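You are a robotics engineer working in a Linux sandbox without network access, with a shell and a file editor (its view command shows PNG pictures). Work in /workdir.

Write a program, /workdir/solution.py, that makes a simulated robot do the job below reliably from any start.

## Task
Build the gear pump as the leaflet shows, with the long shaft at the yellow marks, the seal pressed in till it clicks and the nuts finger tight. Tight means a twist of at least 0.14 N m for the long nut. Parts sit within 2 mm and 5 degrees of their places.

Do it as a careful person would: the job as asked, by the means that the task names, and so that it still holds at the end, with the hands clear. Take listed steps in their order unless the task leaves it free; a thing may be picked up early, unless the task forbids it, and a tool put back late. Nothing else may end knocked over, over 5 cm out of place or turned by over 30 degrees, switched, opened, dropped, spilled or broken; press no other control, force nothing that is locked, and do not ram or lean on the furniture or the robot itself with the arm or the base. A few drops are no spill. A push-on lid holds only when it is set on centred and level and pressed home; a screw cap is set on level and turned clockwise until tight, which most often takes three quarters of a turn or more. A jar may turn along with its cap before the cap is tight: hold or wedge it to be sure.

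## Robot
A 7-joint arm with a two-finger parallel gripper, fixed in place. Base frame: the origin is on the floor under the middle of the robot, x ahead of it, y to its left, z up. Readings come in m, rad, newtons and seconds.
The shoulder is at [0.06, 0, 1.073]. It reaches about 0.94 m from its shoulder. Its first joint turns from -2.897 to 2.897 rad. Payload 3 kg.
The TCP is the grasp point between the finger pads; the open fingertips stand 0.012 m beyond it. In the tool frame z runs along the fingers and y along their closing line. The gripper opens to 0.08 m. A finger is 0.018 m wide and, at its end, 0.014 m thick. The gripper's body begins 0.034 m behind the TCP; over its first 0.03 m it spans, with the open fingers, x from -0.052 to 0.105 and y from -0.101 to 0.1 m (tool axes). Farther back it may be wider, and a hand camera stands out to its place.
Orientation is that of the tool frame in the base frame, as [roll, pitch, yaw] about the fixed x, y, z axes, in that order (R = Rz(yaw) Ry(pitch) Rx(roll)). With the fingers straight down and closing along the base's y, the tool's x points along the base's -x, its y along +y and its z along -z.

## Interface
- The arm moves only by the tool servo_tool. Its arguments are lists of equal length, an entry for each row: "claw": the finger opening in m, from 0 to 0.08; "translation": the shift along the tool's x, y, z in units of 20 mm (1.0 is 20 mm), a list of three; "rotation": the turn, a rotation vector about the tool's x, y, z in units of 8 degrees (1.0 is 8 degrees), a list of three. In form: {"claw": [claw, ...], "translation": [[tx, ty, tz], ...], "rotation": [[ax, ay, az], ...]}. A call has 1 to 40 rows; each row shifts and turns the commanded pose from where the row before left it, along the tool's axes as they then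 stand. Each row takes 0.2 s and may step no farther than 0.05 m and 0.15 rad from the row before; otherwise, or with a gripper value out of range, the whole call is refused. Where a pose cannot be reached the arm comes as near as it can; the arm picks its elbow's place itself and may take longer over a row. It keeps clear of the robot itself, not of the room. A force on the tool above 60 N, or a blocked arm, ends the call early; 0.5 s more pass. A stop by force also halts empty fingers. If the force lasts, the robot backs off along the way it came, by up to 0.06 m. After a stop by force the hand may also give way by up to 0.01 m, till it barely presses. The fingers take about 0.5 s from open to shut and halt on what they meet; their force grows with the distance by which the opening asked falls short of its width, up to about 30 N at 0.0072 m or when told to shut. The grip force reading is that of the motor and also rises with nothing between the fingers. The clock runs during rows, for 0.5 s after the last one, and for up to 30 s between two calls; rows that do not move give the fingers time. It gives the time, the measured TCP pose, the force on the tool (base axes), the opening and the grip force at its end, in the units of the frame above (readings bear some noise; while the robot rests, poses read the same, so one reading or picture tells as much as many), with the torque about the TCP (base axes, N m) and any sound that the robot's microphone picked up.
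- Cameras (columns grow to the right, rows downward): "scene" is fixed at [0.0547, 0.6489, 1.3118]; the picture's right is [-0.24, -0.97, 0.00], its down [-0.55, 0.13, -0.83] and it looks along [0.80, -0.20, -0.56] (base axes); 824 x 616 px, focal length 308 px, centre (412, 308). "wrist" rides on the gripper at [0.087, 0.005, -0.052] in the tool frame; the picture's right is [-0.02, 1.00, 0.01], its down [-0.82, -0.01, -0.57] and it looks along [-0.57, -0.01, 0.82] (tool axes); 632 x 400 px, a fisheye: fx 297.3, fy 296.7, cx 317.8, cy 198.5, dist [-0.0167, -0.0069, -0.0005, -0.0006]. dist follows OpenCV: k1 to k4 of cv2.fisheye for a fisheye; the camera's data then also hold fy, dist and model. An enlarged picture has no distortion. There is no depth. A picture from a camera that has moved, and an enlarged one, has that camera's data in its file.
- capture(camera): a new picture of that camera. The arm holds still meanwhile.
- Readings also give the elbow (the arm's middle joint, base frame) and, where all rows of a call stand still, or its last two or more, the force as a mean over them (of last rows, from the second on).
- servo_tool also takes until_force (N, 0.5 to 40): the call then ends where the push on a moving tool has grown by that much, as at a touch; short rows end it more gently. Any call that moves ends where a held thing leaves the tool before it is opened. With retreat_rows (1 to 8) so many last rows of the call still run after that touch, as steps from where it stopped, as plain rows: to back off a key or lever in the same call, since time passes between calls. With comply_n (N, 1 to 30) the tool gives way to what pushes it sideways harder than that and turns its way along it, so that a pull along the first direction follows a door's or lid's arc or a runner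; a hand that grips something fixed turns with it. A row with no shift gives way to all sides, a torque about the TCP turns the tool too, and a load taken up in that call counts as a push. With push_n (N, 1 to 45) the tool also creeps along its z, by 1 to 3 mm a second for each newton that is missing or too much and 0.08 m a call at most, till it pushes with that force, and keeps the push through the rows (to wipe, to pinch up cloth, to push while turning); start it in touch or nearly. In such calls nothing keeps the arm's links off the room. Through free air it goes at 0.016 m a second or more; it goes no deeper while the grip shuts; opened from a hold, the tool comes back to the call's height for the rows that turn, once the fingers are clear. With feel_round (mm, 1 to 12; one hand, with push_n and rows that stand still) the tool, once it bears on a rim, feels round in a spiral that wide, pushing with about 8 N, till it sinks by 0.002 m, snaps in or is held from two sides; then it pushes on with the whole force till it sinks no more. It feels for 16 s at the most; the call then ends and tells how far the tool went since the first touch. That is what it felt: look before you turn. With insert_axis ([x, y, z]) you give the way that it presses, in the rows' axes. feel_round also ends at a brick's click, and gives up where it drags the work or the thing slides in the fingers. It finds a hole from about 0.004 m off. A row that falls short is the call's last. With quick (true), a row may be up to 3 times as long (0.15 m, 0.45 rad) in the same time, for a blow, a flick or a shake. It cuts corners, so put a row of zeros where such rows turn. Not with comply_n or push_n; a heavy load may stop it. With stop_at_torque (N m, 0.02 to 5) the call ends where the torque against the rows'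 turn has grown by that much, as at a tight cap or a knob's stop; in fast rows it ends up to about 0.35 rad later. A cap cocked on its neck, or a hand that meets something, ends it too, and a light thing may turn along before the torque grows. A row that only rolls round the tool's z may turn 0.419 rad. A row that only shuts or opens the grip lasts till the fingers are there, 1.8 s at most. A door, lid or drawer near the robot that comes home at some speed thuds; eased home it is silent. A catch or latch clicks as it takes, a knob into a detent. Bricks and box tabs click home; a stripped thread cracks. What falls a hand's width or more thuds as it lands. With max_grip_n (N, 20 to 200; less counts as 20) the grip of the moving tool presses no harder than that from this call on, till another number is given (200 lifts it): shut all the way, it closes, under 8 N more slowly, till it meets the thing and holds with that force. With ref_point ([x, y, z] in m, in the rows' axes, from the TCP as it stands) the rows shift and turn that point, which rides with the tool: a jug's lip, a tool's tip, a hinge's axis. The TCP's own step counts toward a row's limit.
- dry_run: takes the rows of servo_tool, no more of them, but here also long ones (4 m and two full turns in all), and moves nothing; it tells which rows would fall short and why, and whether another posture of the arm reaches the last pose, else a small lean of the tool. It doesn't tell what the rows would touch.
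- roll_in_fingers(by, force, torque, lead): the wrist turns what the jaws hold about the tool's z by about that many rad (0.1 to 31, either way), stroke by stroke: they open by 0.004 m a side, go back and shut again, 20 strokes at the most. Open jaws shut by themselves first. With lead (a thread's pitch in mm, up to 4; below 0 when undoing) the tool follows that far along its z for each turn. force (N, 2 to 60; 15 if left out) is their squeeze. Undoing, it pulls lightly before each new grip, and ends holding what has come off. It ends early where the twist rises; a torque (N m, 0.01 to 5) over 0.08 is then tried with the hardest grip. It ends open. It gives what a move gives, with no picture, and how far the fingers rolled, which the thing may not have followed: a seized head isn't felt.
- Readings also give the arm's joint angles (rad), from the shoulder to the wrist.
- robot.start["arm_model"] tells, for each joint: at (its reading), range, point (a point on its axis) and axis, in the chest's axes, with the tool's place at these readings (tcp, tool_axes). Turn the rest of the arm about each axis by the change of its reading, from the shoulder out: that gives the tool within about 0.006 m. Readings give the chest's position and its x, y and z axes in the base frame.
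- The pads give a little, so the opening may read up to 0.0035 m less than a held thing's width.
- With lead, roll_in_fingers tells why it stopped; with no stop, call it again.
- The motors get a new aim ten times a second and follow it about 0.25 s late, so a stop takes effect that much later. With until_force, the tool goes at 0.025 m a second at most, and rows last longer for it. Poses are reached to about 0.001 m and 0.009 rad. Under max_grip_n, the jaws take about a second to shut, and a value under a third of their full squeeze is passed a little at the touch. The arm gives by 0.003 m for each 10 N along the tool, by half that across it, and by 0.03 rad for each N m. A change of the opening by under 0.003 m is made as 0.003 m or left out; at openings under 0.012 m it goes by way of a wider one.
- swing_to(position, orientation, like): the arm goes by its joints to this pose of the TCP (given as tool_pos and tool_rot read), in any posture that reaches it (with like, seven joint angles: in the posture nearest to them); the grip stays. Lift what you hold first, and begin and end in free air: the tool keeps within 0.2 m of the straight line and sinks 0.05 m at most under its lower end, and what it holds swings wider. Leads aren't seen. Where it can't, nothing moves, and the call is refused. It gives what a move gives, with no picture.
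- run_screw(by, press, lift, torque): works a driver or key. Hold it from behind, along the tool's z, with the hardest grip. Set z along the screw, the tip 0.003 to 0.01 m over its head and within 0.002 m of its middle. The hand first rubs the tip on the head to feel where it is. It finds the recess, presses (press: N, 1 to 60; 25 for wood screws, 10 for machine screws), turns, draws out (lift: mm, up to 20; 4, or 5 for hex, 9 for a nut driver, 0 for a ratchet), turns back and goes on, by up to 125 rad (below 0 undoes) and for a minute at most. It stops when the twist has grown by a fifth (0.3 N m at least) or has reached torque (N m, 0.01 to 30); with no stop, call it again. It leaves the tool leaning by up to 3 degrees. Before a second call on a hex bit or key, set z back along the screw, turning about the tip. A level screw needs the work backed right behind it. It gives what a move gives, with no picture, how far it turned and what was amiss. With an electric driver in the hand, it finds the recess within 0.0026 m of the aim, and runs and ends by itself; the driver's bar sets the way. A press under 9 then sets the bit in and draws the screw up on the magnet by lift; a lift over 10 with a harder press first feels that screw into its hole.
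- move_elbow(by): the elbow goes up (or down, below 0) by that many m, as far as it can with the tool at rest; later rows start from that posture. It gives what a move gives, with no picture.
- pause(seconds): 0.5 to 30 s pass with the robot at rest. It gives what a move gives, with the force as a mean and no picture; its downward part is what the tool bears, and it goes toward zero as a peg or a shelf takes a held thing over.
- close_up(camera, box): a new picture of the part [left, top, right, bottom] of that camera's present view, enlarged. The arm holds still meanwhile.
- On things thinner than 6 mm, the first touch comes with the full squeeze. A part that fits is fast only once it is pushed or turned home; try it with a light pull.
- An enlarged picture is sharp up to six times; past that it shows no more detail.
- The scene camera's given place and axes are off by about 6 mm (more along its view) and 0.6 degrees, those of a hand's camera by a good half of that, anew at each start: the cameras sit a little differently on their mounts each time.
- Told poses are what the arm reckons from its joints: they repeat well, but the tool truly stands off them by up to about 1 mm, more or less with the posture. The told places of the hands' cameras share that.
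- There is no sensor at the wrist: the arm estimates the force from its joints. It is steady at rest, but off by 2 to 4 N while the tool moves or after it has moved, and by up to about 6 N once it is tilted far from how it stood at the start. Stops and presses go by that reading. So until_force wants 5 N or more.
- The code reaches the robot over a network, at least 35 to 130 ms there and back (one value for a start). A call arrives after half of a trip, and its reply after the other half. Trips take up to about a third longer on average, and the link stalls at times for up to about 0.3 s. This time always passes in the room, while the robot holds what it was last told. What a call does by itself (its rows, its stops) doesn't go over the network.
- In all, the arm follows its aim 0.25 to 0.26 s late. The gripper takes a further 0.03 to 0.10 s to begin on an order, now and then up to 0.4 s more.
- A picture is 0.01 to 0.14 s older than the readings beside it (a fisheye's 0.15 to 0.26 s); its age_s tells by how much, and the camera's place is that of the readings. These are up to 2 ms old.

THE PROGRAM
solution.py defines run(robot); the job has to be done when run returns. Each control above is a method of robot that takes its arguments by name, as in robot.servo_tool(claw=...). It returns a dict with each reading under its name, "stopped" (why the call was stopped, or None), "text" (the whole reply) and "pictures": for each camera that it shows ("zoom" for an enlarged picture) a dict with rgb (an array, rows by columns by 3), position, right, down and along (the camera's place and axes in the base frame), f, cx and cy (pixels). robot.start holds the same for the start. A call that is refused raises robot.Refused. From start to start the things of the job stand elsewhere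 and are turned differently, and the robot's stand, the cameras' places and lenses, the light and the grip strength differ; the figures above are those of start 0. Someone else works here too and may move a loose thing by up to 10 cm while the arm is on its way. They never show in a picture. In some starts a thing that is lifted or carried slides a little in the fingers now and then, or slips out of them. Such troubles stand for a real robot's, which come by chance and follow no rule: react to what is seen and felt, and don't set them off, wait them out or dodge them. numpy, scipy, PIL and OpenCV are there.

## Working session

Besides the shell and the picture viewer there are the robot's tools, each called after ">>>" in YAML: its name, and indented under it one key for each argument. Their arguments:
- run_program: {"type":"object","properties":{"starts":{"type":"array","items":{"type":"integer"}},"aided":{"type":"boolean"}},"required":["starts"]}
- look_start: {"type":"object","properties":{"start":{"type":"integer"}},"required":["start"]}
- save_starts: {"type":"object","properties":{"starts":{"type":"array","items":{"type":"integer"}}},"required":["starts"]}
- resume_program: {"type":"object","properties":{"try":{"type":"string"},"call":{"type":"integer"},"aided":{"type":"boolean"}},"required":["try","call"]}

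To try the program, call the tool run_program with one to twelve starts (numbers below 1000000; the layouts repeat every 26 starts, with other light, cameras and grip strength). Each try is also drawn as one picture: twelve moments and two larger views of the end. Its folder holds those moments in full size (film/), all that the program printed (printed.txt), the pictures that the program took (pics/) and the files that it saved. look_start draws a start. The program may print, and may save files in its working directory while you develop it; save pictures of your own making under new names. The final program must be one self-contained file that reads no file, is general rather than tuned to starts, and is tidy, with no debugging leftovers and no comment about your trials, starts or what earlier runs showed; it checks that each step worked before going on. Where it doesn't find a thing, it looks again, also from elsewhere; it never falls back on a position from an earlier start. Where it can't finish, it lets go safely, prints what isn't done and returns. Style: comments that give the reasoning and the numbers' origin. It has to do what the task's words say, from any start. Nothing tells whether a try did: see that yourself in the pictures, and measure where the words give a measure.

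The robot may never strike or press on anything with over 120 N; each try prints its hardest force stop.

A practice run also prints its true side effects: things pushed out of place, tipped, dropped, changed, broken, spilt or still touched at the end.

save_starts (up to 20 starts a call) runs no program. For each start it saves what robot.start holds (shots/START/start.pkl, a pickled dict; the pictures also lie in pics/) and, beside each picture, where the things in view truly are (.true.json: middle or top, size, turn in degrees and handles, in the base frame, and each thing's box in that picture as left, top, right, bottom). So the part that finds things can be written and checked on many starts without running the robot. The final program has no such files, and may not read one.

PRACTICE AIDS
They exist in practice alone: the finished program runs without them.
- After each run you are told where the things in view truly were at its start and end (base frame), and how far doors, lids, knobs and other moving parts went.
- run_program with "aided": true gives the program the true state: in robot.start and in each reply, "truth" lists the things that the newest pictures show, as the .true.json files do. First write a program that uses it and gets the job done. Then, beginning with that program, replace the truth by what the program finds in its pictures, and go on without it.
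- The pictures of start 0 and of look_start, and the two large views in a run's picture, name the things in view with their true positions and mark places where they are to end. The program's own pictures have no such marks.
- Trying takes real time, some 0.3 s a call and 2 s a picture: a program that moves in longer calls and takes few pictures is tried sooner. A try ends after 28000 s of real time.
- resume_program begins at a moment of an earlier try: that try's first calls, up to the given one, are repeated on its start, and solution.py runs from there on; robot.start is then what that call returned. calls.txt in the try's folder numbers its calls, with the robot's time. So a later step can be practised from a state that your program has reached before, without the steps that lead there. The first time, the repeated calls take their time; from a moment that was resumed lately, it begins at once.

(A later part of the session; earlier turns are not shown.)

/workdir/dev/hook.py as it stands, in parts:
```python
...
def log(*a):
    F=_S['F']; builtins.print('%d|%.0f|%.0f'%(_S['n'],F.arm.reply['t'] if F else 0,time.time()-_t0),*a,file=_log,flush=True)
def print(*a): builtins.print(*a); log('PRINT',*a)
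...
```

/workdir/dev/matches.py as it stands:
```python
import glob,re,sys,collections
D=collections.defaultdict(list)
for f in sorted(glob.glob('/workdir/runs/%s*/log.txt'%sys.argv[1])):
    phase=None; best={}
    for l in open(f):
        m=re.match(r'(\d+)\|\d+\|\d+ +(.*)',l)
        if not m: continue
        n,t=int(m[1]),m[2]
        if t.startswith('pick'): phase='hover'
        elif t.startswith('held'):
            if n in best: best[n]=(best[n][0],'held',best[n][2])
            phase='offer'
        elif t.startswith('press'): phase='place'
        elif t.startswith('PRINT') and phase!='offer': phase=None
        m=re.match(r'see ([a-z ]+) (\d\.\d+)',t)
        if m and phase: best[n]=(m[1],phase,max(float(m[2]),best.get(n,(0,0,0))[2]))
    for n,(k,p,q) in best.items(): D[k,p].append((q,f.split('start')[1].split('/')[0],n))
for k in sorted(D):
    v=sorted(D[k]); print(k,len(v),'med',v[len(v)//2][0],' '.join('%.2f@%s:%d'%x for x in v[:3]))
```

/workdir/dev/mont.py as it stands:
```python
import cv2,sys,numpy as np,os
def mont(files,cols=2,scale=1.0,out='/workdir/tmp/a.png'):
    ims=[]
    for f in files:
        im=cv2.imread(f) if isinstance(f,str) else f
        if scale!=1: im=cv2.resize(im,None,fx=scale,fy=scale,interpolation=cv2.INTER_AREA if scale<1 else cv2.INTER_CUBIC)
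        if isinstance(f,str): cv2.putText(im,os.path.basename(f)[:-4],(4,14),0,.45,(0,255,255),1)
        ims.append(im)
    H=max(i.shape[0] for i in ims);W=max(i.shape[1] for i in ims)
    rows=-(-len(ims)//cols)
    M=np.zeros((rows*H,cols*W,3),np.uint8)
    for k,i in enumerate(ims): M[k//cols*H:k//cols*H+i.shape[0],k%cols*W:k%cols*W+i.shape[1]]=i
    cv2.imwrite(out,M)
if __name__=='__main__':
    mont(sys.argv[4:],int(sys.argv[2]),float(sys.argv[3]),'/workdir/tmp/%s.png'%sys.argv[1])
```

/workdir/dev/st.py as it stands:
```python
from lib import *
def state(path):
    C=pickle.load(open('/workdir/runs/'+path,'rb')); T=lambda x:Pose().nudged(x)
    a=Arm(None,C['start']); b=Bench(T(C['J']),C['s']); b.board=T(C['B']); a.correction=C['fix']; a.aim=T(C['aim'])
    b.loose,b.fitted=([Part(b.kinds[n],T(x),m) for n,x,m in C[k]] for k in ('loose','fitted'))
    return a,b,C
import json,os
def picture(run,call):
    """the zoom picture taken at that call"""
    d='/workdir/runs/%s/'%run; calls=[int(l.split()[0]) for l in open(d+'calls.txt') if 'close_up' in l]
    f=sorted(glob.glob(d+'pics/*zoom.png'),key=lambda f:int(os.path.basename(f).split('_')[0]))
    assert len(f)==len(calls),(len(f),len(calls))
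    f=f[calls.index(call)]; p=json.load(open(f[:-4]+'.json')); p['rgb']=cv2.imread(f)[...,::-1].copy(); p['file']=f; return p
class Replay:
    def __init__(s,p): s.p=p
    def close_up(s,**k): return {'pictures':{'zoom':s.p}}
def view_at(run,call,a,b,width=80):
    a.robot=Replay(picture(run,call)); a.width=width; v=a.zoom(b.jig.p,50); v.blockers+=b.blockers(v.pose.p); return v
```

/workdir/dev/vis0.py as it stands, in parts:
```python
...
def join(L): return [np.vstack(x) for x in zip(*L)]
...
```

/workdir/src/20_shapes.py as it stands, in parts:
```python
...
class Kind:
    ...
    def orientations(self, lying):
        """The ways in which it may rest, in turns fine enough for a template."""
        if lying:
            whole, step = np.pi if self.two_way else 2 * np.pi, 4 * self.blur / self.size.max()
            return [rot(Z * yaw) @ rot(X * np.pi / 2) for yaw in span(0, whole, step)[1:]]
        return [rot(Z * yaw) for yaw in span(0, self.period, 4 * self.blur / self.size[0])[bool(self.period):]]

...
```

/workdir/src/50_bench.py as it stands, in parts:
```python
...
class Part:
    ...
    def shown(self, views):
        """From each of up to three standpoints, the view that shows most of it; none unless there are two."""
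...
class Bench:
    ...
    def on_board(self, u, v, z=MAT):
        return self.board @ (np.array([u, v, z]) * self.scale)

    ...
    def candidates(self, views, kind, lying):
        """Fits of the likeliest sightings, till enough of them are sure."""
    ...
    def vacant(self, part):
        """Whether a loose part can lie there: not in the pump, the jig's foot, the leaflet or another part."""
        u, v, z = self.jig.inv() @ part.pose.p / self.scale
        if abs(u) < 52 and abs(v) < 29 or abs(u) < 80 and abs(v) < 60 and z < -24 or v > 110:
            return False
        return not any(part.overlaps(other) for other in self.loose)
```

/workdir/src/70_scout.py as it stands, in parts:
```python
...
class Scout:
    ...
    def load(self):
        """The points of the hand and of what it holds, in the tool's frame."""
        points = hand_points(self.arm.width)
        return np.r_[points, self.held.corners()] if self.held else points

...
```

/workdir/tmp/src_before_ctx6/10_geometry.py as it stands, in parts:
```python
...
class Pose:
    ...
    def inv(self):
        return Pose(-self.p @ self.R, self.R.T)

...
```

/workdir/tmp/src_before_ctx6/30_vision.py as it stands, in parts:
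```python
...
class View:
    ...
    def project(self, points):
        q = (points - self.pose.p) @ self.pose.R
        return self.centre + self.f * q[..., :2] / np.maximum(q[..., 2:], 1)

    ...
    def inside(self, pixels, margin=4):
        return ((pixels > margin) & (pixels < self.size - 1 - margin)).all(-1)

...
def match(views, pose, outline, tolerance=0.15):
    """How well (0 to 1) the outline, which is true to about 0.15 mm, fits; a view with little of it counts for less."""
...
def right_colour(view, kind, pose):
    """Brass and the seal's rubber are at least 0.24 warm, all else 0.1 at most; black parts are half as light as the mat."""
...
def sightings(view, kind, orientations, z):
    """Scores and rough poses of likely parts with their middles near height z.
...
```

```bash
cd /workdir && cat dev/lib.py && cat dev/py && dev/lg 031_start242 | cut -c1-420 | head -50 && grep close_up runs/031_start242/calls.txt | awk '{print $1}' | tr '\n' ' ' | head -c 900; ls runs/031_start242 | grep -v jpg
```

```text
import glob,pickle,time,sys,base64
for _f in sorted(glob.glob('/workdir/src/[1-9]*.py')): exec(compile(open(_f).read(),_f,'exec'))
from mont import mont
np.set_printoptions(precision=2,suppress=True,linewidth=200)
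Pose.__repr__=lambda s:str(s.twist())
def unpack(p,fix):
    p=dict(p)
    if 'rgb' not in p: p['rgb']=cv2.imdecode(p['png'],1)
    return View(p,fix)
def draw(v,items,k=1,crop=None):
    im=cv2.resize(np.ascontiguousarray(v.rgb[...,::-1]),None,fx=k,fy=k,interpolation=cv2.INTER_CUBIC); U=[]
    for pose,M in items:
        P,T=showing(M,pose.inv()@v.pose.p)
        for u in v.proj(pose@P) if 0 else v.project(pose@P):
            U.append((u+.5)*k-.5); cv2.circle(im,tuple(int(a) for a in (U[-1]*16).clip(-9999,99999)),9,(255,0,255),-1,cv2.LINE_AA,4)
    if crop and U:
        U=np.array(U); c=(U.max(0)+U.min(0))/2; h=np.ptp(U,axis=0).max()*.65; z=crop/2/h
        im=cv2.warpAffine(im,np.array([[z,0,crop/2-z*c[0]],[0,z,crop/2-z*c[1]]]),(crop,crop),flags=cv2.INTER_AREA)
    return im
NAMES={'journal bush':'bush','dowel pin':'dowel','gear housing':'housing','pump front cover':'cover','thick washer':'washer','shaft seal':'seal','long nut':'nut','side plate':'side plate','drive gear':'drive gear','idler gear':'idler gear'}
#!/bin/bash
cd /workdir; OPENBLAS_NUM_THREADS=1 PYTHONPATH=$PYTHONPATH:/workdir/dev timeout ${TO:-500} python3 "$@" 2>&1 | sed -u 's/  */ /g; s/\. / /g; s/\.\]/]/g; s/np.float64//g; s/\[ /[/g'
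35|40|40 cal [744.1 326.7 783.4][0 0 -904] 0.9442 [6.2 -2.1 -1 5 -4.5 -2.5]
71|95|260 see washer 0.59 d [0.5 0.5 2.3][0 0 0] J [-214.2 -172 -27.8]
77|101|267 see dowel 0.44 d [-0.3 -0.1 -0.2][0 0 0] J [297.8 -12.3 -16.9]
83|106|274 see dowel 0.13 d [-2.3 5.8 3.2][0 0 0] J [-53.3 38.5 -5.1]
89|112|281 see dowel 0.06 d [-4.8 -1 -0.2][0 0 0] J [28.5 -206 -8.9]
95|118|288 see dowel 0.39 d [-14.4 -3.1 -4.3][-2 -281 0] J [3.6 25.5 -21.9]
101|134|313 see dowel 0.46 d [-1.1 3.6 3.1][-85 -46 0] J [180.6 -3 -25.4]
107|139|319 see dowel 0.52 d [-2.8 0 -0.9][8 -27 0] J [-39.9 56.8 -43.1]
107|139|319 stock [('sid', 0.86, ([-297., 12., -30])), ('hou', 0.84, ([43., -231., -30])), ('sid', 0.83, ([-165., 12., -30])), ('bus', 0.84, ([133., -218., -32])), ('bus', 0.79, ([-39., -138., -33])), ('sea', 0.78, ([312., -116., -35])), ('nut', 0.76, ([107., -177., -32])), ('nut', 0.75, ([175., -252., -39])), ('nut', 0.75, ([335., -190., -33])), ('nut', 0.69, ([292., -225., -32])), ('dri', 0.67, ([153., 6., -1])), (
107|139|319 STEP 0 bush
107|139|319 pick [133.3 -218.2 -32.4]
111|149|328 see bush 0.73 d [0.3 0.6 -0.5][0 0 0] J [133.1 -217.6 -32.9]
116|155|338 see bush 0.55 d [0.3 0.4 -0.2][0 0 0] J [132.9 -217.7 -0.7]
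116|155|339 see bush 0.55 d [0.3 0.4 -0.3][0 0 0] J [132.9 -217.8 -0.7]
116|155|339 held [1.1 -0.2 13.3] [-149 -0 -989] w 15.2 30.2
120|163|349 jig 0.69 [0.4 0.4 0.2][0 0 1]
121|163|350 see bush 0.60 d [0.1 0 -0][0 0 0] J [-13.6 -0.6 20.8]
121|163|351 see bush 0.60 d [0.1 0 -0][0 0 0] J [-13.6 -0.6 20.8]
127|171|367 press [-11.9 -0.2 13.9] left -1.1 5.6/4 4.8/8 4.7/13 -1.1/4 -0.9/1
131|175|373 see bush 0.87 d [-0.5 0 0.2][0 0 0] J [-13.1 0.3 -6.9]
131|175|373 STEP 1 bush
131|175|373 pick [-40 -137.9 -32.8]
136|184|381 see bush 0.73 d [1.2 -0.1 -0.3][0 0 0] J [-39.1 -137 -33.1]
141|191|391 see bush 0.62 d [0.7 -0.3 0.9][0 0 0] J [-39.2 -136.9 -1.5]
141|191|391 held [1.1 -0.3 12.2] [-150 -0 -989] w 15.6 30.3
145|201|405 jig 0.58 [-0.9 -0.6 0][0 0 -2]
145|201|405 jig 0.58 [-0 -0 -0][0 0 0]
145|201|405 jig 0.58 [0 0 -0][0 0 0]
146|201|407 see bush 0.59 d [0.1 -0.1 0][0 0 0] J [13.6 0.2 21.3]
146|201|407 see bush 0.59 d [0.2 -0.3 0.1][0 0 0] J [13.5 0.2 21.4]
151|208|420 press [12.2 0.2 13.9] left -1.1 4.6/3 3.8/7 -1.1/1 -0.7/0
155|212|425 see bush 0.75 d [-0.3 0.1 0.2][0 0 0] J [13.1 0.2 -6.9]
155|212|425 STEP 2 dowel
155|212|426 pick [262.5 6.9 -16.8]
160|225|437 see dowel 0.54 d [-0.4 -0.5 -0.4][0 0 0] J [262.6 6.3 -17.3]
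165|232|450 see dowel 0.40 d [-0 0.3 0.1][-1 0 0] J [263.3 6.2 14.8]
165|232|450 see dowel 0.40 d [-0 0.3 0.1][-1 0 0] J [263.3 6.2 14.8]
165|232|450 held [-6.8 -0.3 18.9] [435 -1 -900] w 6.8 29.6
169|240|460 jig 0.72 [0.4 0.4 0][0 0 1]
170|240|462 see dowel 0.36 d [-0.1 -0 -0.1][-1 0 0] J [-0.2 19.9 36.4]
170|240|462 see dowel 0.35 d [-0.1 -0 -0.1][-1 0 0] J [-0.2 19.9 36.4]
178|250|489 press [-1.9 19.5 36.7] left -0.1 5.3/3 4.2/7 2.9/10 1.9/12 0.7/14 -0.1/14 -0.1/5
182|254|494 see dowel 0.26 d [-0.2 -0.2 0.1][0 0 0] J [-0.1 20 9.5]
182|254|494 see dowel 0.60 d [-0 -0.3 -0.4][0 0 0] J [0.1 20 16.5]
182|254|494 tamp 7.1
193|268|525 press [-0 20.3 44.1] left -0.9 6.6/6 6.5/11 4.7/16 1.8/20 -0.9/25 -0.7/5
194|270|527 tamped -0.9
194|270|527 STEP 3 dowel
194|270|533 PRINT dowel: the fingers find no room at the dowel; trying again
225|293|579 stock [('sid', 0.86, ([-297., 12., -30])), ('hou', 0.84, ([43., -231., -30])), ('sid', 0.83, ([-165., 11., -30])), ('sea', 0.78, ([312., -116., -35])), ('nut', 0.76, ([107., -177., -32])), ('nut', 0.75, ([176., -253., -39])), ('nut', 0.75, ([335., -190., -33])), ('nut', 0.69, ([292., -225., -32])), ('dri', 0.67, ([153., 6., -1])), ('idl', 0.65, ([207., 6., -12])), ('was', 0.63, ([-262., -171., -30])), ('w
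5 8 11 14 17 20 23 26 29 32 35 38 39 42 43 44 45 48 49 50 51 52 53 56 57 58 59 60 61 64 65 68 71 74 77 80 83 86 89 92 95 98 101 104 107 111 116 120 121 131 136 141 145 146 155 160 165 169 170 182 198 199 202 203 204 205 208 209 210 211 212 213 216 217 218 219 220 221 224 225 228 229 232 233 234 235 238 239 240 241 242 243 246 247 248 249 250 251 254 255 258 259 262 263 264 265 268 269 270 271 272 273 276 277 278 279 280 281 284 285 288 289 292 293 294 295 298 299 300 301 302 303 306 307 308 309 310 311 314 315 318 319 322 323 324 325 328 329 330 331 332 333 336 337 338 339 340 341 344 345 348 349 352 353 354 355 358 359 360 361 362 363 366 367 368 369 370 371 374 375 378 379 382 383 384 385 388 389 390 391 392 393 396 397 398 399 400 401 404 405 408 409 412 413 414 415 418 419 420 421 422 423 426 427 428 429 430 431 434 435 438 439 442 443 444 445 448 449 450 451 452 453 456 457 458 459 calls.txt
film
film.png
log.txt
pics
printed.txt
solution.py
state00.pkl
state01.pkl
state02.pkl
state03.pkl
truth.pkl
```

```bash
cd /workdir && cat > dev/t242.py <<'E'
from st import *
a,b,C=state('031_start242/state00.pkl')
calls=[38,39,42,43,44,45,48,49,50,51,52,53,56,57,58,59,60,61,64,65]
V=[view_at('031_start242',c,a,b) for c in calls]
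f=open('/workdir/runs/031_start242/truth.pkl','rb'); T={}
try:
    while 1:
        n,t=pickle.load(f)
        if n<110:
            for x in t: T[x['name']+str(x.get('id',''))]=x
except EOFError: pass
c=[x for x in T.values() if 'front cover' in x['name']][0]; print(c)
k=b.kinds['cover']; p=np.array(c['centre'])*1000; print(b.jig.inv()@p)
ims=[]
for i,v in enumerate(V):
    if v.inside(v.project(p),0):
        print(i,v.project(p),[(round(s,2),b.jig.inv()@q.p) for s,q in sightings(v,k,k.orientations(False),b.on_board(0,0)[2]+k.height/2)])
        ims.append(np.ascontiguousarray(v.rgb[...,::-1]))
cv2.imwrite('/workdir/tmp/a.png',np.hstack([cv2.resize(i,(600,600)) for i in ims]))
E
TO=200 dev/py dev/t242.py | cut -c1-900
```

```text
{'name': 'pump front cover', 'centre': [0.329, 0.501, 0.75], 'size': [0.098, 0.055, 0.021], 'yaw': -144.0, 'tilt': 10, 'foot_top_z': [0.735, 0.765]}
[-393.71 -218.38 -33.36]
0 [225.61 365.8 ] [((0.15), array([-434.76, -215.18, -29.27])), ((0.14), array([-434.5 , -221.32, -29.27])), ((0.13), array([-432.62, -265.43, -29.27])), ((0.19), array([-416.91, -168.53, -29.27])), ((0.29), array([-394.18, -211.68, -29.27])), ((0.53), array([-393.79, -217.84, -29.27])), ((0.19), array([-420.76, -264.47, -29.27])), ((0.17), array([-390.29, -139.95, -29.27])), ((0.26), array([-386.48, -195.7 , -29.27])), ((0.28), array([-388.15, -214.25, -29.27])), ((0.22), array([-370 , -260.38, -29.27])), ((0.14), array([-322.54, -159.94, -29.27])), ((0.19), array([-324.22, -172.03, -29.27])), ((0.13), array([-337.15, -254.46, -29.27])), ((0.15), array([-336.26, -264.21, -29.27])), ((0.13), array([-331.67, -314.43, -29.27])), ((0.14), array([-305.17, -158.35, -29.27])), ((0.18), array([-267.09, -179.07, -29.27])), ((0.12), array([-284.8 , -205.38, -29.27])), ((0.13), array([-261.47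, -15
2 [279.93 362 ] [((0.15), array([-422.42, -174.23, -29.27])), ((0.17), array([-427.23, -215.95, -29.27])), ((0.18), array([-425.58, -258.91, -29.27])), ((0.17), array([-426.84, -292.64, -29.27])), ((0.16), array([-392.8 , -138.12, -29.27])), ((0.23), array([-397.24, -192.18, -29.27])), ((0.48), array([-394.53, -216.37, -29.27])), ((0.24), array([-391.83, -244.84, -29.27])), ((0.2), array([-403.1 , -294.39, -29.27])), ((0.14), array([-373.9 , -146.01, -29.27])), ((0.21), array([-364.52, -175.25, -29.27])), ((0.24), array([-378.13, -221.92, -29.27])), ((0.23), array([-375.07, -243.3 , -29.27])), ((0.16), array([-348.05, -285.76, -29.27])), ((0.12), array([-369.17, -338.57, -29.27])), ((0.2), array([-318.75, -174.15, -29.27])), ((0.16), array([-301.92, -186.37, -29.27])), ((0.14), array([-334.48, -254.34, -29.27])), ((0.13), array([-298.64, -312.73, -29.27])), ((0.13), array([-280.69, -129.
```

View /workdir/tmp/a.png

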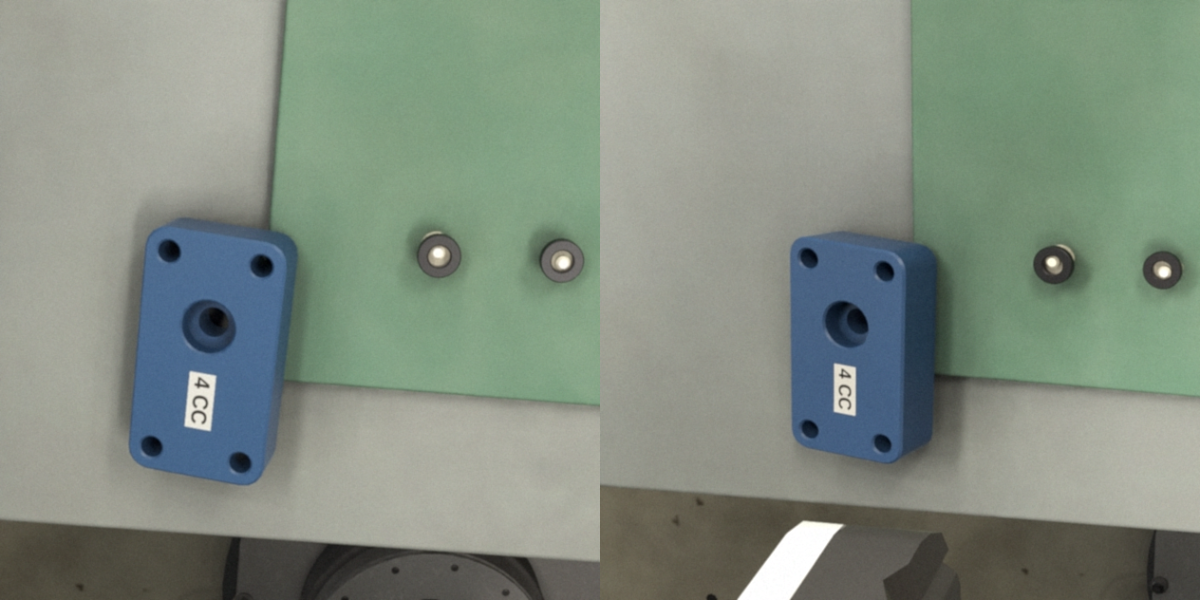

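```bash
cd /workdir && dev/lg 031_start242 | grep stock | head -3 | cut -c400-1400; cat > dev/t242b.py <<'E'
from st import *
a,b,C=state('031_start242/state00.pkl')
calls=[38,39,42,43,44,45,48,49,50,51,52,53,56,57,58,59,60,61,64,65]
V=[view_at('031_start242',c,a,b) for c in calls]
b.loose=[]
k=b.kinds['cover']
for p in b.candidates(V,k,False)[:8]:
    vs=p.shown(V); print(round(p.match,2),b.jig.inv()@p.pose, len(vs), match(vs,p.pose,k.outline), [right_colour(v,k,p.pose) for v in vs], b.vacant(p))
E
TO=200 dev/py dev/t242b.py | cut -c1-900
```

```text
 ([153., 6., -1])), ('idl', 0.65, ([207., 6., -12])), ('dow', 0.64, ([262., 6., -17])), ('was', 0.63, ([-262., -171., -30])), ('was', 0.62, ([-164., -173., -30])), ('was', 0.6, ([-310., -173., -30])), ('was', 0.59, ([-214., -172., -28])), ('dow', 0.52, ([-40., 57., -43]))] MISSING ['cover']
., -171., -30])), ('was', 0.62, ([-164., -173., -30])), ('was', 0.6, ([-310., -173., -30])), ('was', 0.59, ([-214., -172., -28])), ('dow', 0.52, ([-40., 57., -43])), ('cov', 0.66, ([-394., -220., -32]))] MISSING []
., -171., -30])), ('was', 0.62, ([-164., -173., -30])), ('was', 0.6, ([-310., -173., -30])), ('was', 0.59, ([-214., -172., -28])), ('dow', 0.52, ([-40., 57., -43])), ('cov', 0.66, ([-394., -220., -32]))] MISSING []
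0.6 [43.41 -231.22 -30.72 -10.17 1.24 520.44] 2 0.5970304063654448 [np.True_, np.True_] True
0.6 [43.43 -231.1 -30.54 -0.09 0.19 520.49] 2 0.5970648169676303 [np.True_, np.True_] True
0.6 [43.41 -231.22 -30.71 -8 2.28 520.02] 2 0.5966538789428815 [np.True_, np.True_] True
0.6 [43.42 -231.12 -30.58 -0.09 0.2 520.1 ] 2 0.5967443230256528 [np.True_, np.True_] True
0.61 [-296.7 11.92 -38.39 0.08 -0.02 0.49] 3 0.6082878639430916 [np.True_, np.True_, np.True_] True
```

```bash
cd /workdir && dev/lg 031_start256 | awk '/STEP 2/,/STEP 4/' | grep -v " jig " | cut -c1-170 | head -70; dev/py dev/matches.py 031 | cut -c1-200 | head -50
```

```text
152|211|365 STEP 2 dowel
152|211|365 pick [277.6 7.4 -18]
157|224|376 see dowel 0.67 d [-0.6 0 -0.5][0 0 0] J [277.1 6.9 -18.5]
162|232|389 see dowel 0.43 d [-0.6 -0.3 0.1][1 0 0] J [277.4 6.8 13.8]
162|232|389 see dowel 0.52 d [-9.8 -2.5 -8.1][44 -166 0] J [273.2 -1.7 5.6]
162|232|389 held [-13.7 -0.1 27.3] [-22 -0 -1000] w 6.9 49.1
162|232|389 set_down
166|241|403 see dowel 0.43 d [0 -0 0][0 0 0] J [30.2 -208.2 1.9]
166|241|403 see dowel 0.43 d [0 -0 0][0 0 0] J [30.2 -208.2 1.9]
172|249|412 press [36.1 -195.7 6.9] left -0.8 3.7/-0 1.9/1 0.4/2 -0.8/2 -0.7/2
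174|251|415 pick [30 -208.6 -18.1]
179|259|421 see dowel 0.18 d [2.2 3.7 -0.4][-478 229 0] J [28.6 -204.5 -18.5]
179|259|421 PRINT dowel: the dowel is not where it was; trying again
216|304|477 see dowel 0.34 d [-5 -6.5 -1.1][0 0 0] J [-59 -136.2 0.3]
222|310|483 see dowel 0.16 d [-3 -3.4 -1.7][0 0 0] J [-71.8 -8.3 -2.4]
228|321|492 see dowel 0.25 d [-7.2 -4.6 0.8][-13 -462 1] J [202 -220.5 -2.5]
234|332|501 see dowel 0.13 d [-9.3 -3.1 -2.7][0 0 0] J [-55.4 -6 -21.9]
240|351|527 see dowel 0.60 d [0.2 0.7 -0.5][0 0 0] J [46.2 -177.3 -37.7]
240|351|527 stock [('sid', 0.89, ([-313., 12., -32])), ('hou', 0.89, ([-66., -107., -33])), ('sid', 0.87, ([-174., 12., -32])), ('cov', 0.81, ([-289., -240., -31])), ('se
240|351|528 pick [327.6 25.9 -18.3]
244|360|536 see dowel 0.65 d [0.3 0.1 0][-1 0 0] J [327.7 26.2 -18.3]
249|368|551 see dowel 0.41 d [-0.3 0 0.5][0 0 0] J [327.9 26.1 13.4]
249|368|551 see dowel 0.41 d [-0.3 0 0.5][0 0 0] J [327.9 26.1 13.5]
249|368|551 held [-7.2 -0 18.7] [435 0 -900] w 6.8 48.8
254|376|563 see dowel 0.41 d [-0.2 -0.2 -0.4][0 0 0] J [0.8 21.2 39.6]
254|376|563 see dowel 0.40 d [-0.2 -0.1 -0.4][0 0 0] J [0.8 21.2 39.5]
261|384|592 press [-1.5 21.1 38.2] left -0.5 7.0/2 4.4/2 1.7/3 0.4/4 -0.5/6 -0.5/-1
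265|389|599 see dowel 0.31 d [0 0.2 0.4][0 0 0] J [-0 21.6 10.4]
265|389|599 see dowel 0.60 d [0.1 0.2 -0.2][-1 0 0] J [0 21.6 17.3]
265|389|599 tamp 7.3
274|402|631 press [0 21.4 45.8] left 0.2 7.4/5 4.0/8 0.2/8 0.3/1
275|403|635 tamped 0.2
275|403|635 STEP 3 dowel
275|403|636 pick [46.6 -177.5 -37.4]
281|418|649 see dowel 0.57 d [-0.3 -0.1 0.1][0 0 0] J [46.9 -177.5 -37.5]
286|426|664 see dowel 0.61 d [0.7 0.1 -0.5][0 0 0] J [46.9 -177 -6.1]
286|426|664 held [5.7 -0.2 22.3] [-682 0 -732] w 6.7 48.8
286|426|664 set_down
290|438|679 see dowel 0.60 d [2.1 -0.5 -0.8][0 0 0] J [30.2 -210.1 2.2]
290|438|679 see dowel 0.61 d [2.2 -0.5 -0.8][0 0 0] J [30.2 -210.2 2.1]
298|447|709 press [29.3 -217.5 1.2] left 1.4 3.6/-2 2.1/0 1.4/1 1.4/5 1.4/4 1.4/4 1.4/0
300|450|720 pick [30.5 -208.7 -17.8]
305|460|728 see dowel 0.69 d [-4.8 0.3 -0][0 0 0] J [31.6 -204 -17.8]
307|462|731 see dowel 0.69 d [-0.2 0.1 -0.3][0 0 0] J [31.7 -203.8 -18]
312|468|746 see dowel 0.53 d [-0.4 0.1 0.7][1 0 0] J [31.6 -204 14]
312|468|747 see dowel 0.53 d [-0.4 0.1 0.7][1 0 0] J [31.6 -204 14]
312|468|747 held [0.3 0.3 20.2] [0 -1 -1000] w 7.0 49.0
317|476|760 see dowel 0.55 d [0.1 -0.1 -0.1][1 0 0] J [0.4 -21.6 38.6]
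317|476|760 see dowel 0.55 d [0.1 -0.1 -0.1][1 0 0] J [0.4 -21.6 38.6]
324|484|792 press [0.2 -21.2 38.2] left -0.6 6.3/1 3.6/1 1.5/4 0.5/4 -0.6/5 -0.6/-1
328|489|799 see dowel 0.36 d [0.3 -0.2 0.5][0 0 0] J [0.3 -21.3 10.5]
328|489|799 see dowel 0.69 d [0.2 -0.2 -0.2][0 0 0] J [0.3 -21.3 17.3]
328|489|799 tamp 7.3
337|501|829 press [0 -21.4 45.8] left 0.0 7.5/4 2.9/6 0.0/6 0.1/3
338|502|832 tamped 0.0
338|502|832 STEP 4 side plate
('bush', 'held') 23 med 0.63 0.55@242:116 0.56@247:106 0.58@236:71
('bush', 'hover') 45 med 0.61 0.00@256:97 0.39@247:127 0.40@246:137
('bush', 'offer') 23 med 0.62 0.56@247:279 0.57@234:129 0.57@247:111
('bush', 'place') 23 med 0.83 0.73@255:144 0.74@244:182 0.75@242:155
('cover', 'held') 10 med 0.64 0.57@234:396 0.58@247:549 0.61@244:500
('cover', 'hover') 13 med 0.66 0.60@247:536 0.62@247:544 0.62@255:369
('cover', 'offer') 10 med 0.64 0.59@234:401 0.59@244:505 0.60@247:554
('cover', 'place') 10 med 0.6 0.55@244:520 0.56@234:416 0.56@247:569
('dowel', 'held') 24 med 0.49 0.35@234:190 0.40@242:165 0.41@238:135
('dowel', 'hover') 26 med 0.63 0.18@256:179 0.54@242:160 0.55@243:203
('dowel', 'offer') 24 med 0.46 0.35@247:345 0.36@242:170 0.40@234:195
('dowel', 'place') 21 med 0.63 0.56@247:359 0.57@234:213 0.60@242:182
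('drive gear', 'held') 10 med 0.6 0.40@243:323 0.48@235:269 0.50@256:414
('drive gear', 'hover') 10 med 0.72 0.59@243:318 0.65@256:409 0.67@235:264
('drive gear', 'offer') 10 med 0.55 0.44@243:328 0.45@256:419 0.49@235:274
('drive gear', 'place') 10 med 0.71 0.63@243:340 0.66@255:308 0.68@247:469
('housing', 'held') 10 med 0.71 0.54@243:289 0.57@255:258 0.61@256:381
('housing', 'hover') 11 med 0.75 0.61@255:253 0.65@243:284 0.65@256:376
('housing', 'offer') 10 med 0.7 0.57@243:294 0.58@256:386 0.59@235:241
('housing', 'place') 10 med 0.72 0.55@243:313 0.58@235:259 0.62@256:404
('idler gear', 'held') 10 med 0.48 0.43@234:330 0.45@247:478 0.45@255:317
('idler gear', 'hover') 11 med 0.67 0.56@234:325 0.57@243:348 0.62@243:344
('idler gear', 'offer') 10 med 0.43 0.39@236:290 0.39@244:370 0.39@255:322
('idler gear', 'place') 10 med 0.6 0.40@243:370 0.55@236:304 0.58@235:320
('nut', 'held') 41 med 0.61 0.47@247:962 0.48@247:720 0.52@234:568
('nut', 'hover') 41 med 0.77 0.57@258:725 0.63@236:511 0.64@234:563
('nut', 'offer') 41 med 0.64 0.43@247:801 0.46@247:967 0.49@244:796
('nut', 'place') 280 med 0.76 0.58@247:1059 0.59@247:849 0.60@247:977
('seal', 'held') 10 med 0.49 0.32@247:579 0.44@234:426 0.44@255:404
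('seal', 'hover') 10 med 0.64 0.52@247:574 0.58@255:399 0.59@234:421
('seal', 'offer') 10 med 0.52 0.38@247:584 0.49@234:431 0.50@244:535
('seal', 'place') 10 med 0.63 0.52@247:596 0.55@255:421 0.56@244:547
('side plate', 'held') 21 med 0.6 0.54@255:225 0.55@247:385 0.56@247:506
('side plate', 'hover') 23 med 0.69 0.61@247:501 0.62@243:251 0.64@243:377
('side plate', 'offer') 20 med 0.6 0.55@256:353 0.56@247:511 0.56@255:230
('side plate', 'place') 20 med 0.61 0.46@234:386 0.50@256:370 0.51@243:402
('washer', 'held') 40 med 0.54 0.39@247:668 0.40@247:694 0.44@247:615
('washer', 'hover') 40 med 0.63 0.55@247:637 0.56@247:663 0.56@247:689
('washer', 'offer') 40 med 0.55 0.38@247:673 0.39@247:620 0.42@247:647
('washer', 'place') 40 med 0.62 0.51@247:684 0.56@247:710 0.57@247:632
```

```bash
cd /workdir && cat > dev/slides.py <<'E'
import glob,re,sys
import numpy as np
for f in sorted(glob.glob('/workdir/runs/%s*/log.txt'%sys.argv[1])):
    L=open(f).read().split('\n'); holding=False; 
    for i,l in enumerate(L):
        m=re.match(r'(\d+)\|.*see (.*?) (\d\.\d\d) d \[(.*?)\]\[(.*?)\] J \[(.*?)\]',l)
        if m:
            d=np.array(m[4].split(),float); r=np.array(m[5].split(),float); J=np.array(m[6].split(),float)
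            nxt=' '.join(L[i+1:i+3])
            if (holding or ' held ' in nxt) and (np.linalg.norm(d)>2 or np.linalg.norm(r[:2])>60): print(f[14:26],re.sub(' +',' ',l)[:120])
        if ' held ' in l: holding=True
        if ' press ' in l or 'PRINT' in l or 'STEP' in l: holding=False
E
python3 dev/slides.py 03 | head -70
```

```text
030_start211 136|182|324 see dowel 0.47 d [-3.1 -3.3 -0.5][ 206 -193 0] J [-5.3 20. 38.4]
030_start212 321|463|888 see housing 0.64 d [-0.1 -0. -3.7][-3 -1 -2] J [ 0.3 0.4 102.4]
030_start220 137|192|390 see dowel 0.61 d [-0.5 -3.6 0.5][269 -41 0] J [ 3.3 20. 38.1]
030_start223 261|355|726 see housing 0.72 d [-1. -0.7 1.7][ 3 30 4] J [-176.7 -89.6 -29.9]
031_start244 168|245|522 see bush 0.66 d [-1.8 -0.9 -2. ][0 0 0] J [-52.8 81.4 -13.9]
031_start247 303|354|616 see dowel 0.35 d [-1.1 1.2 1.3][-130 -112 0] J [-0.9 20.8 40.3]
031_start256 162|232|389 see dowel 0.52 d [-9.8 -2.5 -8.1][ 44 -166 0] J [273.2 -1.7 5.6]
031_start256 290|438|679 see dowel 0.60 d [ 2.1 -0.5 -0.8][0 0 0] J [ 30.2 -210.1 2.2]
031_start256 290|438|679 see dowel 0.61 d [ 2.2 -0.5 -0.8][0 0 0] J [ 30.2 -210.2 2.1]
031_start258 147|193|421 see dowel 0.60 d [-5.5 4.7 -5.9][-122 -111 0] J [252. 5.7 9.3]
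031_start258 152|199|431 see dowel 0.33 d [-9.2 8.6 -0.2][0 0 0] J [-12.4 19.3 36.4]
031_start258 182|237|526 see dowel 0.61 d [-6. 5.4 -5.9][-124 -117 0] J [325.2 8.7 9.5]
031_start258 254|329|741 see housing 0.41 d [-0.3 0.4 -5.5][ 29 -34 17] J [ 0.4 -0. 96.9]
031_start258 254|329|741 see housing 0.73 d [ 0. -0. -7.1][-3 1 1] J [ 0.1 0.4 95.3]
031_start258 725|1116|5321 see nut 0.57 d [-0.7 0.5 -0.5][ -3 -75 -10] J [ 119.1 -247. -40.7]
031_start258 751|1158|5351 see nut 0.74 d [-0.4 -2.3 -1.9][0 0 1] J [ 222.4 -198.2 -32.9]
```

```bash
cd /workdir && for x in 030_start211:136 030_start220:137 031_start247:303 031_start258:147 031_start258:152 031_start258:182 031_start258:187 031_start244:168 031_start258:751 030_start223:261; do dev/lg ${x%:*} | grep "^${x#*:}|" | grep see | cut -c1-110; done; dev/lg 031_start246 | awk '/STEP 1 /,0' | grep -v " jig \|stock" | cut -c1-170 | head -24
```

```text
136|182|324 see dowel 0.41 d [0 0 -0][0 0 0] J [-0.7 20.2 38.9]
136|182|324 see dowel 0.47 d [-3.1 -3.3 -0.5][206 -193 0] J [-5.3 20 38.4]
137|192|390 see dowel 0.49 d [0.1 0 0][0 0 0] J [-0.3 20.5 37.6]
137|192|390 see dowel 0.61 d [-0.5 -3.6 0.5][269 -41 0] J [3.3 20 38.1]
303|354|616 see dowel 0.42 d [-0.1 0.1 -0.1][0 0 0] J [0.6 20.8 39]
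303|354|616 see dowel 0.35 d [-1.1 1.2 1.3][-130 -112 0] J [-0.9 20.8 40.3]
147|193|421 see dowel 0.54 d [0 -0.3 -0.2][-8 10 0] J [259.5 6.5 14.9]
147|193|421 see dowel 0.60 d [-5.5 4.7 -5.9][-122 -111 0] J [252 5.7 9.3]
152|199|431 see dowel 0.43 d [0.2 -0.1 0.1][1 -1 0] J [0.3 19.7 36.8]
152|199|431 see dowel 0.33 d [-9.2 8.6 -0.2][0 0 0] J [-12.4 19.3 36.4]
182|237|526 see dowel 0.58 d [-0.6 0.3 -0.4][-13 8 0] J [332.7 9.3 15]
182|237|526 see dowel 0.61 d [-6 5.4 -5.9][-124 -117 0] J [325.2 8.7 9.5]
187|244|538 see dowel 0.44 d [-0.1 0.2 -0.1][1 0 0] J [-0.6 -20.3 36.5]
187|244|538 see dowel 0.46 d [-0.9 1 -0.8][0 0 0] J [-1.8 -20.3 35.9]
168|245|522 see bush 0.66 d [-1.8 -0.9 -2][0 0 0] J [-52.8 81.4 -13.9]
751|1158|5351 see nut 0.74 d [-0.4 -2.3 -1.9][0 0 1] J [222.4 -198.2 -32.9]
261|355|726 see housing 0.72 d [-1 -0.7 1.7][3 30 4] J [-176.7 -89.6 -29.9]
97|142|340 STEP 1 bush
97|142|341 pick [264 33.6 -33.7]
102|153|350 see bush 0.41 d [1.3 -1 0.1][0 0 0] J [265.6 34 -33.6]
102|153|350 PRINT bush: the bush is not where it was; trying again
133|180|392 pick [263.8 33.4 -33.4]
137|193|403 see bush 0.40 d [1.7 -1.1 0.2][0 0 0] J [265.7 34 -33.2]
137|193|403 PRINT bush: the bush is not where it was; trying again
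168|220|443 pick [263.6 33.4 -33.1]
172|233|452 see bush 0.41 d [2.4 -0.6 -0.8][0 0 0] J [265.6 34.9 -33.8]
172|233|452 PRINT bush: the bush is not where it was; trying again
203|255|490 pick [264 33.6 -33.6]
207|269|500 see bush 0.40 d [1.3 -1 0.4][0 0 0] J [265.6 34 -33.2]
207|269|500 PRINT bush: the bush is not where it was; trying again
238|295|543 pick [263.6 33.6 -33.5]
242|308|554 see bush 0.40 d [1.7 -1.3 0.2][0 0 0] J [265.7 34.1 -33.3]
242|308|554 PRINT bush: the bush is not where it was; trying again
273|334|596 pick [263.6 33.2 -32.9]
277|348|606 see bush 0.42 d [2.1 -1 -0.6][0 0 0] J [265.7 34.2 -33.5]
277|348|606 PRINT bush: the bush is not where it was; trying again
308|368|645 pick [263.9 33.5 -33.6]
312|382|657 see bush 0.40 d [2.4 -0.4 -0.3][0 0 0] J [265.8 35.1 -33.9]
312|382|657 PRINT bush: the bush is not where it was; trying again
343|409|702 pick [263.7 33.7 -33.6]
347|423|712 see bush 0.40 d [1.3 -1.3 0.3][0 0 0] J [265.6 33.9 -33.3]
```

```bash
cd /workdir && cat dev/torque.py; dev/lg 031_start234 | awk '/STEP 18 /,0' | grep -v " jig \|see " | cut -c1-200 | head -90
```

```text
def torque_test(F):
    arm=F.arm; part=F.bench.fitted[-1]; kind=part.kind; pose=part.pose
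    for way,n in ((1,5),(1,14),(-1,10)):
        yaw=heading(arm.aim.R[:,0]); turns=wrap(heading(pose.R[:,0])-yaw,FLAT)+np.array([0,1,-1,2,-2])*FLAT
        yaw+=next(t for t in turns if arm.limits[6,0]+0.9<arm.joints[6]-t<arm.limits[6,1]-0.9)
        arm.move(Pose(pose.p+Z*(kind.height/2+12.5-kind.bite),down(yaw)),step=4,rest=1)
        M=['%.2f'%arm.moment[2]]; arm.jaws(0); M.append('%.2f/%.1f'%(arm.moment[2],arm.width)); grip=arm.pose.inv()@pose; R0=arm.pose.R
        for i in range(n):
            arm.move(arm.aim.turned(Z*0.04*way)); M.append('%.0f:%.2f/%.1f'%(np.degrees(rotvec(R0.T@arm.pose.R)[2]),arm.moment[2],arm.width))
        g=arm.reply['gripper_force']; arm.jaws(kind.size[0]+3.5); M.append('%.2f'%arm.moment[2]); was=pose; j=F.bench.jig
        arm.rest(); v=F.look_at(Part(kind,pose)); pose=Part(kind,pose).refitted([v],(.5,.5,.5),400).pose; ok=F.spot_jig(95)
        log('TORQUE',way,'grip',g,' '.join(M),'nut turned %.1f deg'%np.degrees(wrap(heading(was.R[:,0])-heading(pose.R[:,0]),FLAT)),'jig',ok,'%.1f deg'%np.degrees(heading(j.R[:,0])-heading(F.bench.jig.R[:,0])),arm.sounds)
        if 'crack' in arm.sounds: break
    F.rise(20)
def _tt(r,F,st):
    if st is STEPS[min(STOP,19)-1]: torque_test(F)
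hook(Fitter,'fit_part',after=_tt)
785|1647|8636 STEP 18 nut
785|1647|8636 pick [237.2 -107.4 -34.6]
795|1664|8664 held [0.5 0 6.5] [0 0 -1000] w 12.4 31.7
806|1678|8738 press [-42.1 -18.7 74.6] left 2.5 2.5/3 2.5/5 2.5/6 2.5/4 2.5/2
807|1678|8773 V servo_tool 12 [-41.7 -18.7 76.8] [-2.4, -1.9, 1.4] [-0.01, -0.15, 0.07] 0.0124 q7 0.97
808|1681|8778 V servo_tool 3 [-42.2 -18.2 76.6] [-0.9, 0.6, 0.7] [-0.03, -0.2, 0.02] 0.0184 q7 0.97
810|1683|8779 T [(([-41.1, 19.3, 60.8]), -85.0, 0)]
811|1683|8780 T [(([-41.1, 19.3, 60.8]), -85.0, 0)]
812|1683|8781 V servo_tool 2 [-42.5 -18.3 77] [-0.9, 0.6, 0.6] [-0.04, -0.2, 0.04] 0.0184 q7 0.97
812|1685|8781 run_down 36.2
813|1685|8790 V servo_tool 14 [-41.8 -18.9 75.4] [0.4, -1.9, 0.5] [0.14, 0.0, 0.01] 0.0126 q7 -2.92
814|1688|8834 V servo_tool 13 [-42 -19 74.2] [-1.6, 1.3, -2.1] [-0.15, -0.24, -0.14] 0.0126 q7 1.87
815|1692|8854 V servo_tool 16 [-42.2 -18.6 75.7] [-1.2, -0.4, 2.4] [0.09, -0.03, -0.04] 0.0124 q7 -3.01
816|1698|8889 V servo_tool 13 [-42 -18.9 74.3] [-0.7, -0.1, -0.2] [0.02, -0.21, 0.0] 0.0124 q7 1.93
817|1701|8902 V servo_tool 16 [-42 -19 73.5] [0.7, -0.9, 0.1] [0.03, -0.05, -0.08] 0.0124 q7 -2.95
818|1706|8950 V servo_tool 13 [-42.1 -19 72.3] [-0.7, 0.9, -2.2] [-0.07, -0.18, -0.1] 0.0124 q7 1.93
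819|1710|8962 V servo_tool 16 [-41.9 -19.1 72.6] [-2.1, 0.7, 0.2] [-0.1, -0.21, -0.05] 0.0124 q7 -2.95
820|1714|9006 V servo_tool 13 [-41.8 -19 71.8] [-1.6, -2.3, 0.4] [-0.04, -0.1, -0.01] 0.0124 q7 1.92
821|1718|9020 V servo_tool 16 [-41.9 -19.1 72.3] [-0.1, -1.6, -0.2] [-0.04, -0.05, -0.01] 0.0124 q7 -2.94
822|1722|9058 V servo_tool 13 [-41.9 -19.1 71.2] [-1.1, -1.1, -0.4] [0.04, -0.14, -0.03] 0.0124 q7 1.92
823|1725|9071 V servo_tool 16 [-41.9 -18.7 71.1] [-2.0, 1.3, -0.4] [-0.07, -0.21, -0.08] 0.0124 q7 -2.95
824|1730|9109 V servo_tool 13 [-42.3 -19 70.1] [-1.3, 0.4, 0.5] [-0.15, -0.11, -0.09] 0.0124 q7 1.93
825|1733|9123 V servo_tool 16 [-42.2 -19 69.9] [-0.3, -0.3, 0.1] [-0.13, -0.3, 0.08] 0.0124 q7 -2.93
826|1738|9160 V servo_tool 12 [-42.3 -18.8 68.8] [-1.8, -1.1, -0.2] [0.17, -0.21, 0.05] 0.0124 q7 1.53
827|1741|9165 V servo_tool 3 [-42.4 -18.4 69.2] [-2.2, 0.2, -0.1] [0.09, -0.26, 0.03] 0.0184 q7 1.52
827|1743|9165 ran [-42.4 -18.4 69.2] [0.9 0.9 -0.3 1.2 0.3 1 1.5]
829|1744|9167 T [(([-41.5, 19.1, 61.1]), -85.0, 0)]
830|1744|9167 T [(([-41.5, 19.1, 61.1]), -85.0, 0)]
831|1744|9168 V servo_tool 2 [-42.2 -18.3 68.6] [-2.2, 0.2, -0.1] [0.09, -0.24, 0.03] 0.0184 q7 1.52
831|1745|9168 run_down 2.4
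832|1745|9178 V servo_tool 9 [-42.1 -18.6 68.9] [0.4, -1.0, -0.3] [-0.12, -0.27, -0.07] 0.0124 q7 -0.41
833|1748|9199 V servo_tool 6 [-41.5 -19 68.5] [-0.9, -2.5, -0.3] [-0.01, -0.19, -0.08] 0.0124 q7 1.79
834|1750|9203 V servo_tool 3 [-42.5 -18.8 68.3] [-0.7, 1.0, 0.7] [-0.02, -0.11, -0.09] 0.0184 q7 1.79
834|1752|9203 ran [-42.5 -18.8 68.3] [1 0.9 -0.4 1.2 0.3 1 1.8]
836|1753|9205 T [(([-41.4, 19.2, 60.5]), -85.0, 0)]
837|1753|9205 T [(([-41.4, 19.2, 60.5]), -85.0, 0)]
838|1753|9206 V servo_tool 2 [-42.2 -19.1 68.5] [-0.7, 1.0, 0.8] [-0.02, -0.13, -0.09] 0.0184 q7 1.79
839|1754|9398 ! roll_in_fingers the twist at the wrist rose to the torque asked for fingers rolled: 1.117 | strokes: 4 | stopped: the twist at the wrist rose to the torque asked for [-41.6 -19.1 68.2]
839|1754|9398 V roll_in_fingers 0 [-41.6 -19.1 68.2] [-0.3, 0.4, 0.3] [-0.06, 0.1, -0.17] 0.0214 q7 0.09
841|1783|9400 T [(([-41.1, 19 , 60.7]), -85.0, 0)]
842|1783|9401 T [(([-41.1, 19 , 60.7]), -85.0, 0)]
843|1783|9401 V servo_tool 2 [-41.9 -18.8 68.4] [-0.2, 0.4, 0.3] [-0.07, 0.1, -0.19] 0.0214 q7 0.09
844|1784|9619 ! roll_in_fingers the twist at the wrist rose to the torque asked for fingers rolled: 1.047 | strokes: 5 | stopped: the twist at the wrist rose to the torque asked for [-41.7 -18.7 68.4]
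844|1784|9619 V roll_in_fingers 0 [-41.7 -18.7 68.4] [-1.4, -0.1, -0.3] [-0.01, -0.21, -0.06] 0.0214 q7 1.11
846|1813|9621 T [(([-41.5, 19.3, 60.9]), -85.0, 0)]
847|1813|9622 T [(([-41.5, 19.3, 60.9]), -85.0, 0)]
848|1813|9623 V servo_tool 4 [-41.5 -19.3 88.2] [-2.5, 0.5, -0.1] [-0.08, -0.3, -0.24] 0.0214 q7 1.11
896|1856|9917 PRINT The pump is built.
899|1865|9922 END
```

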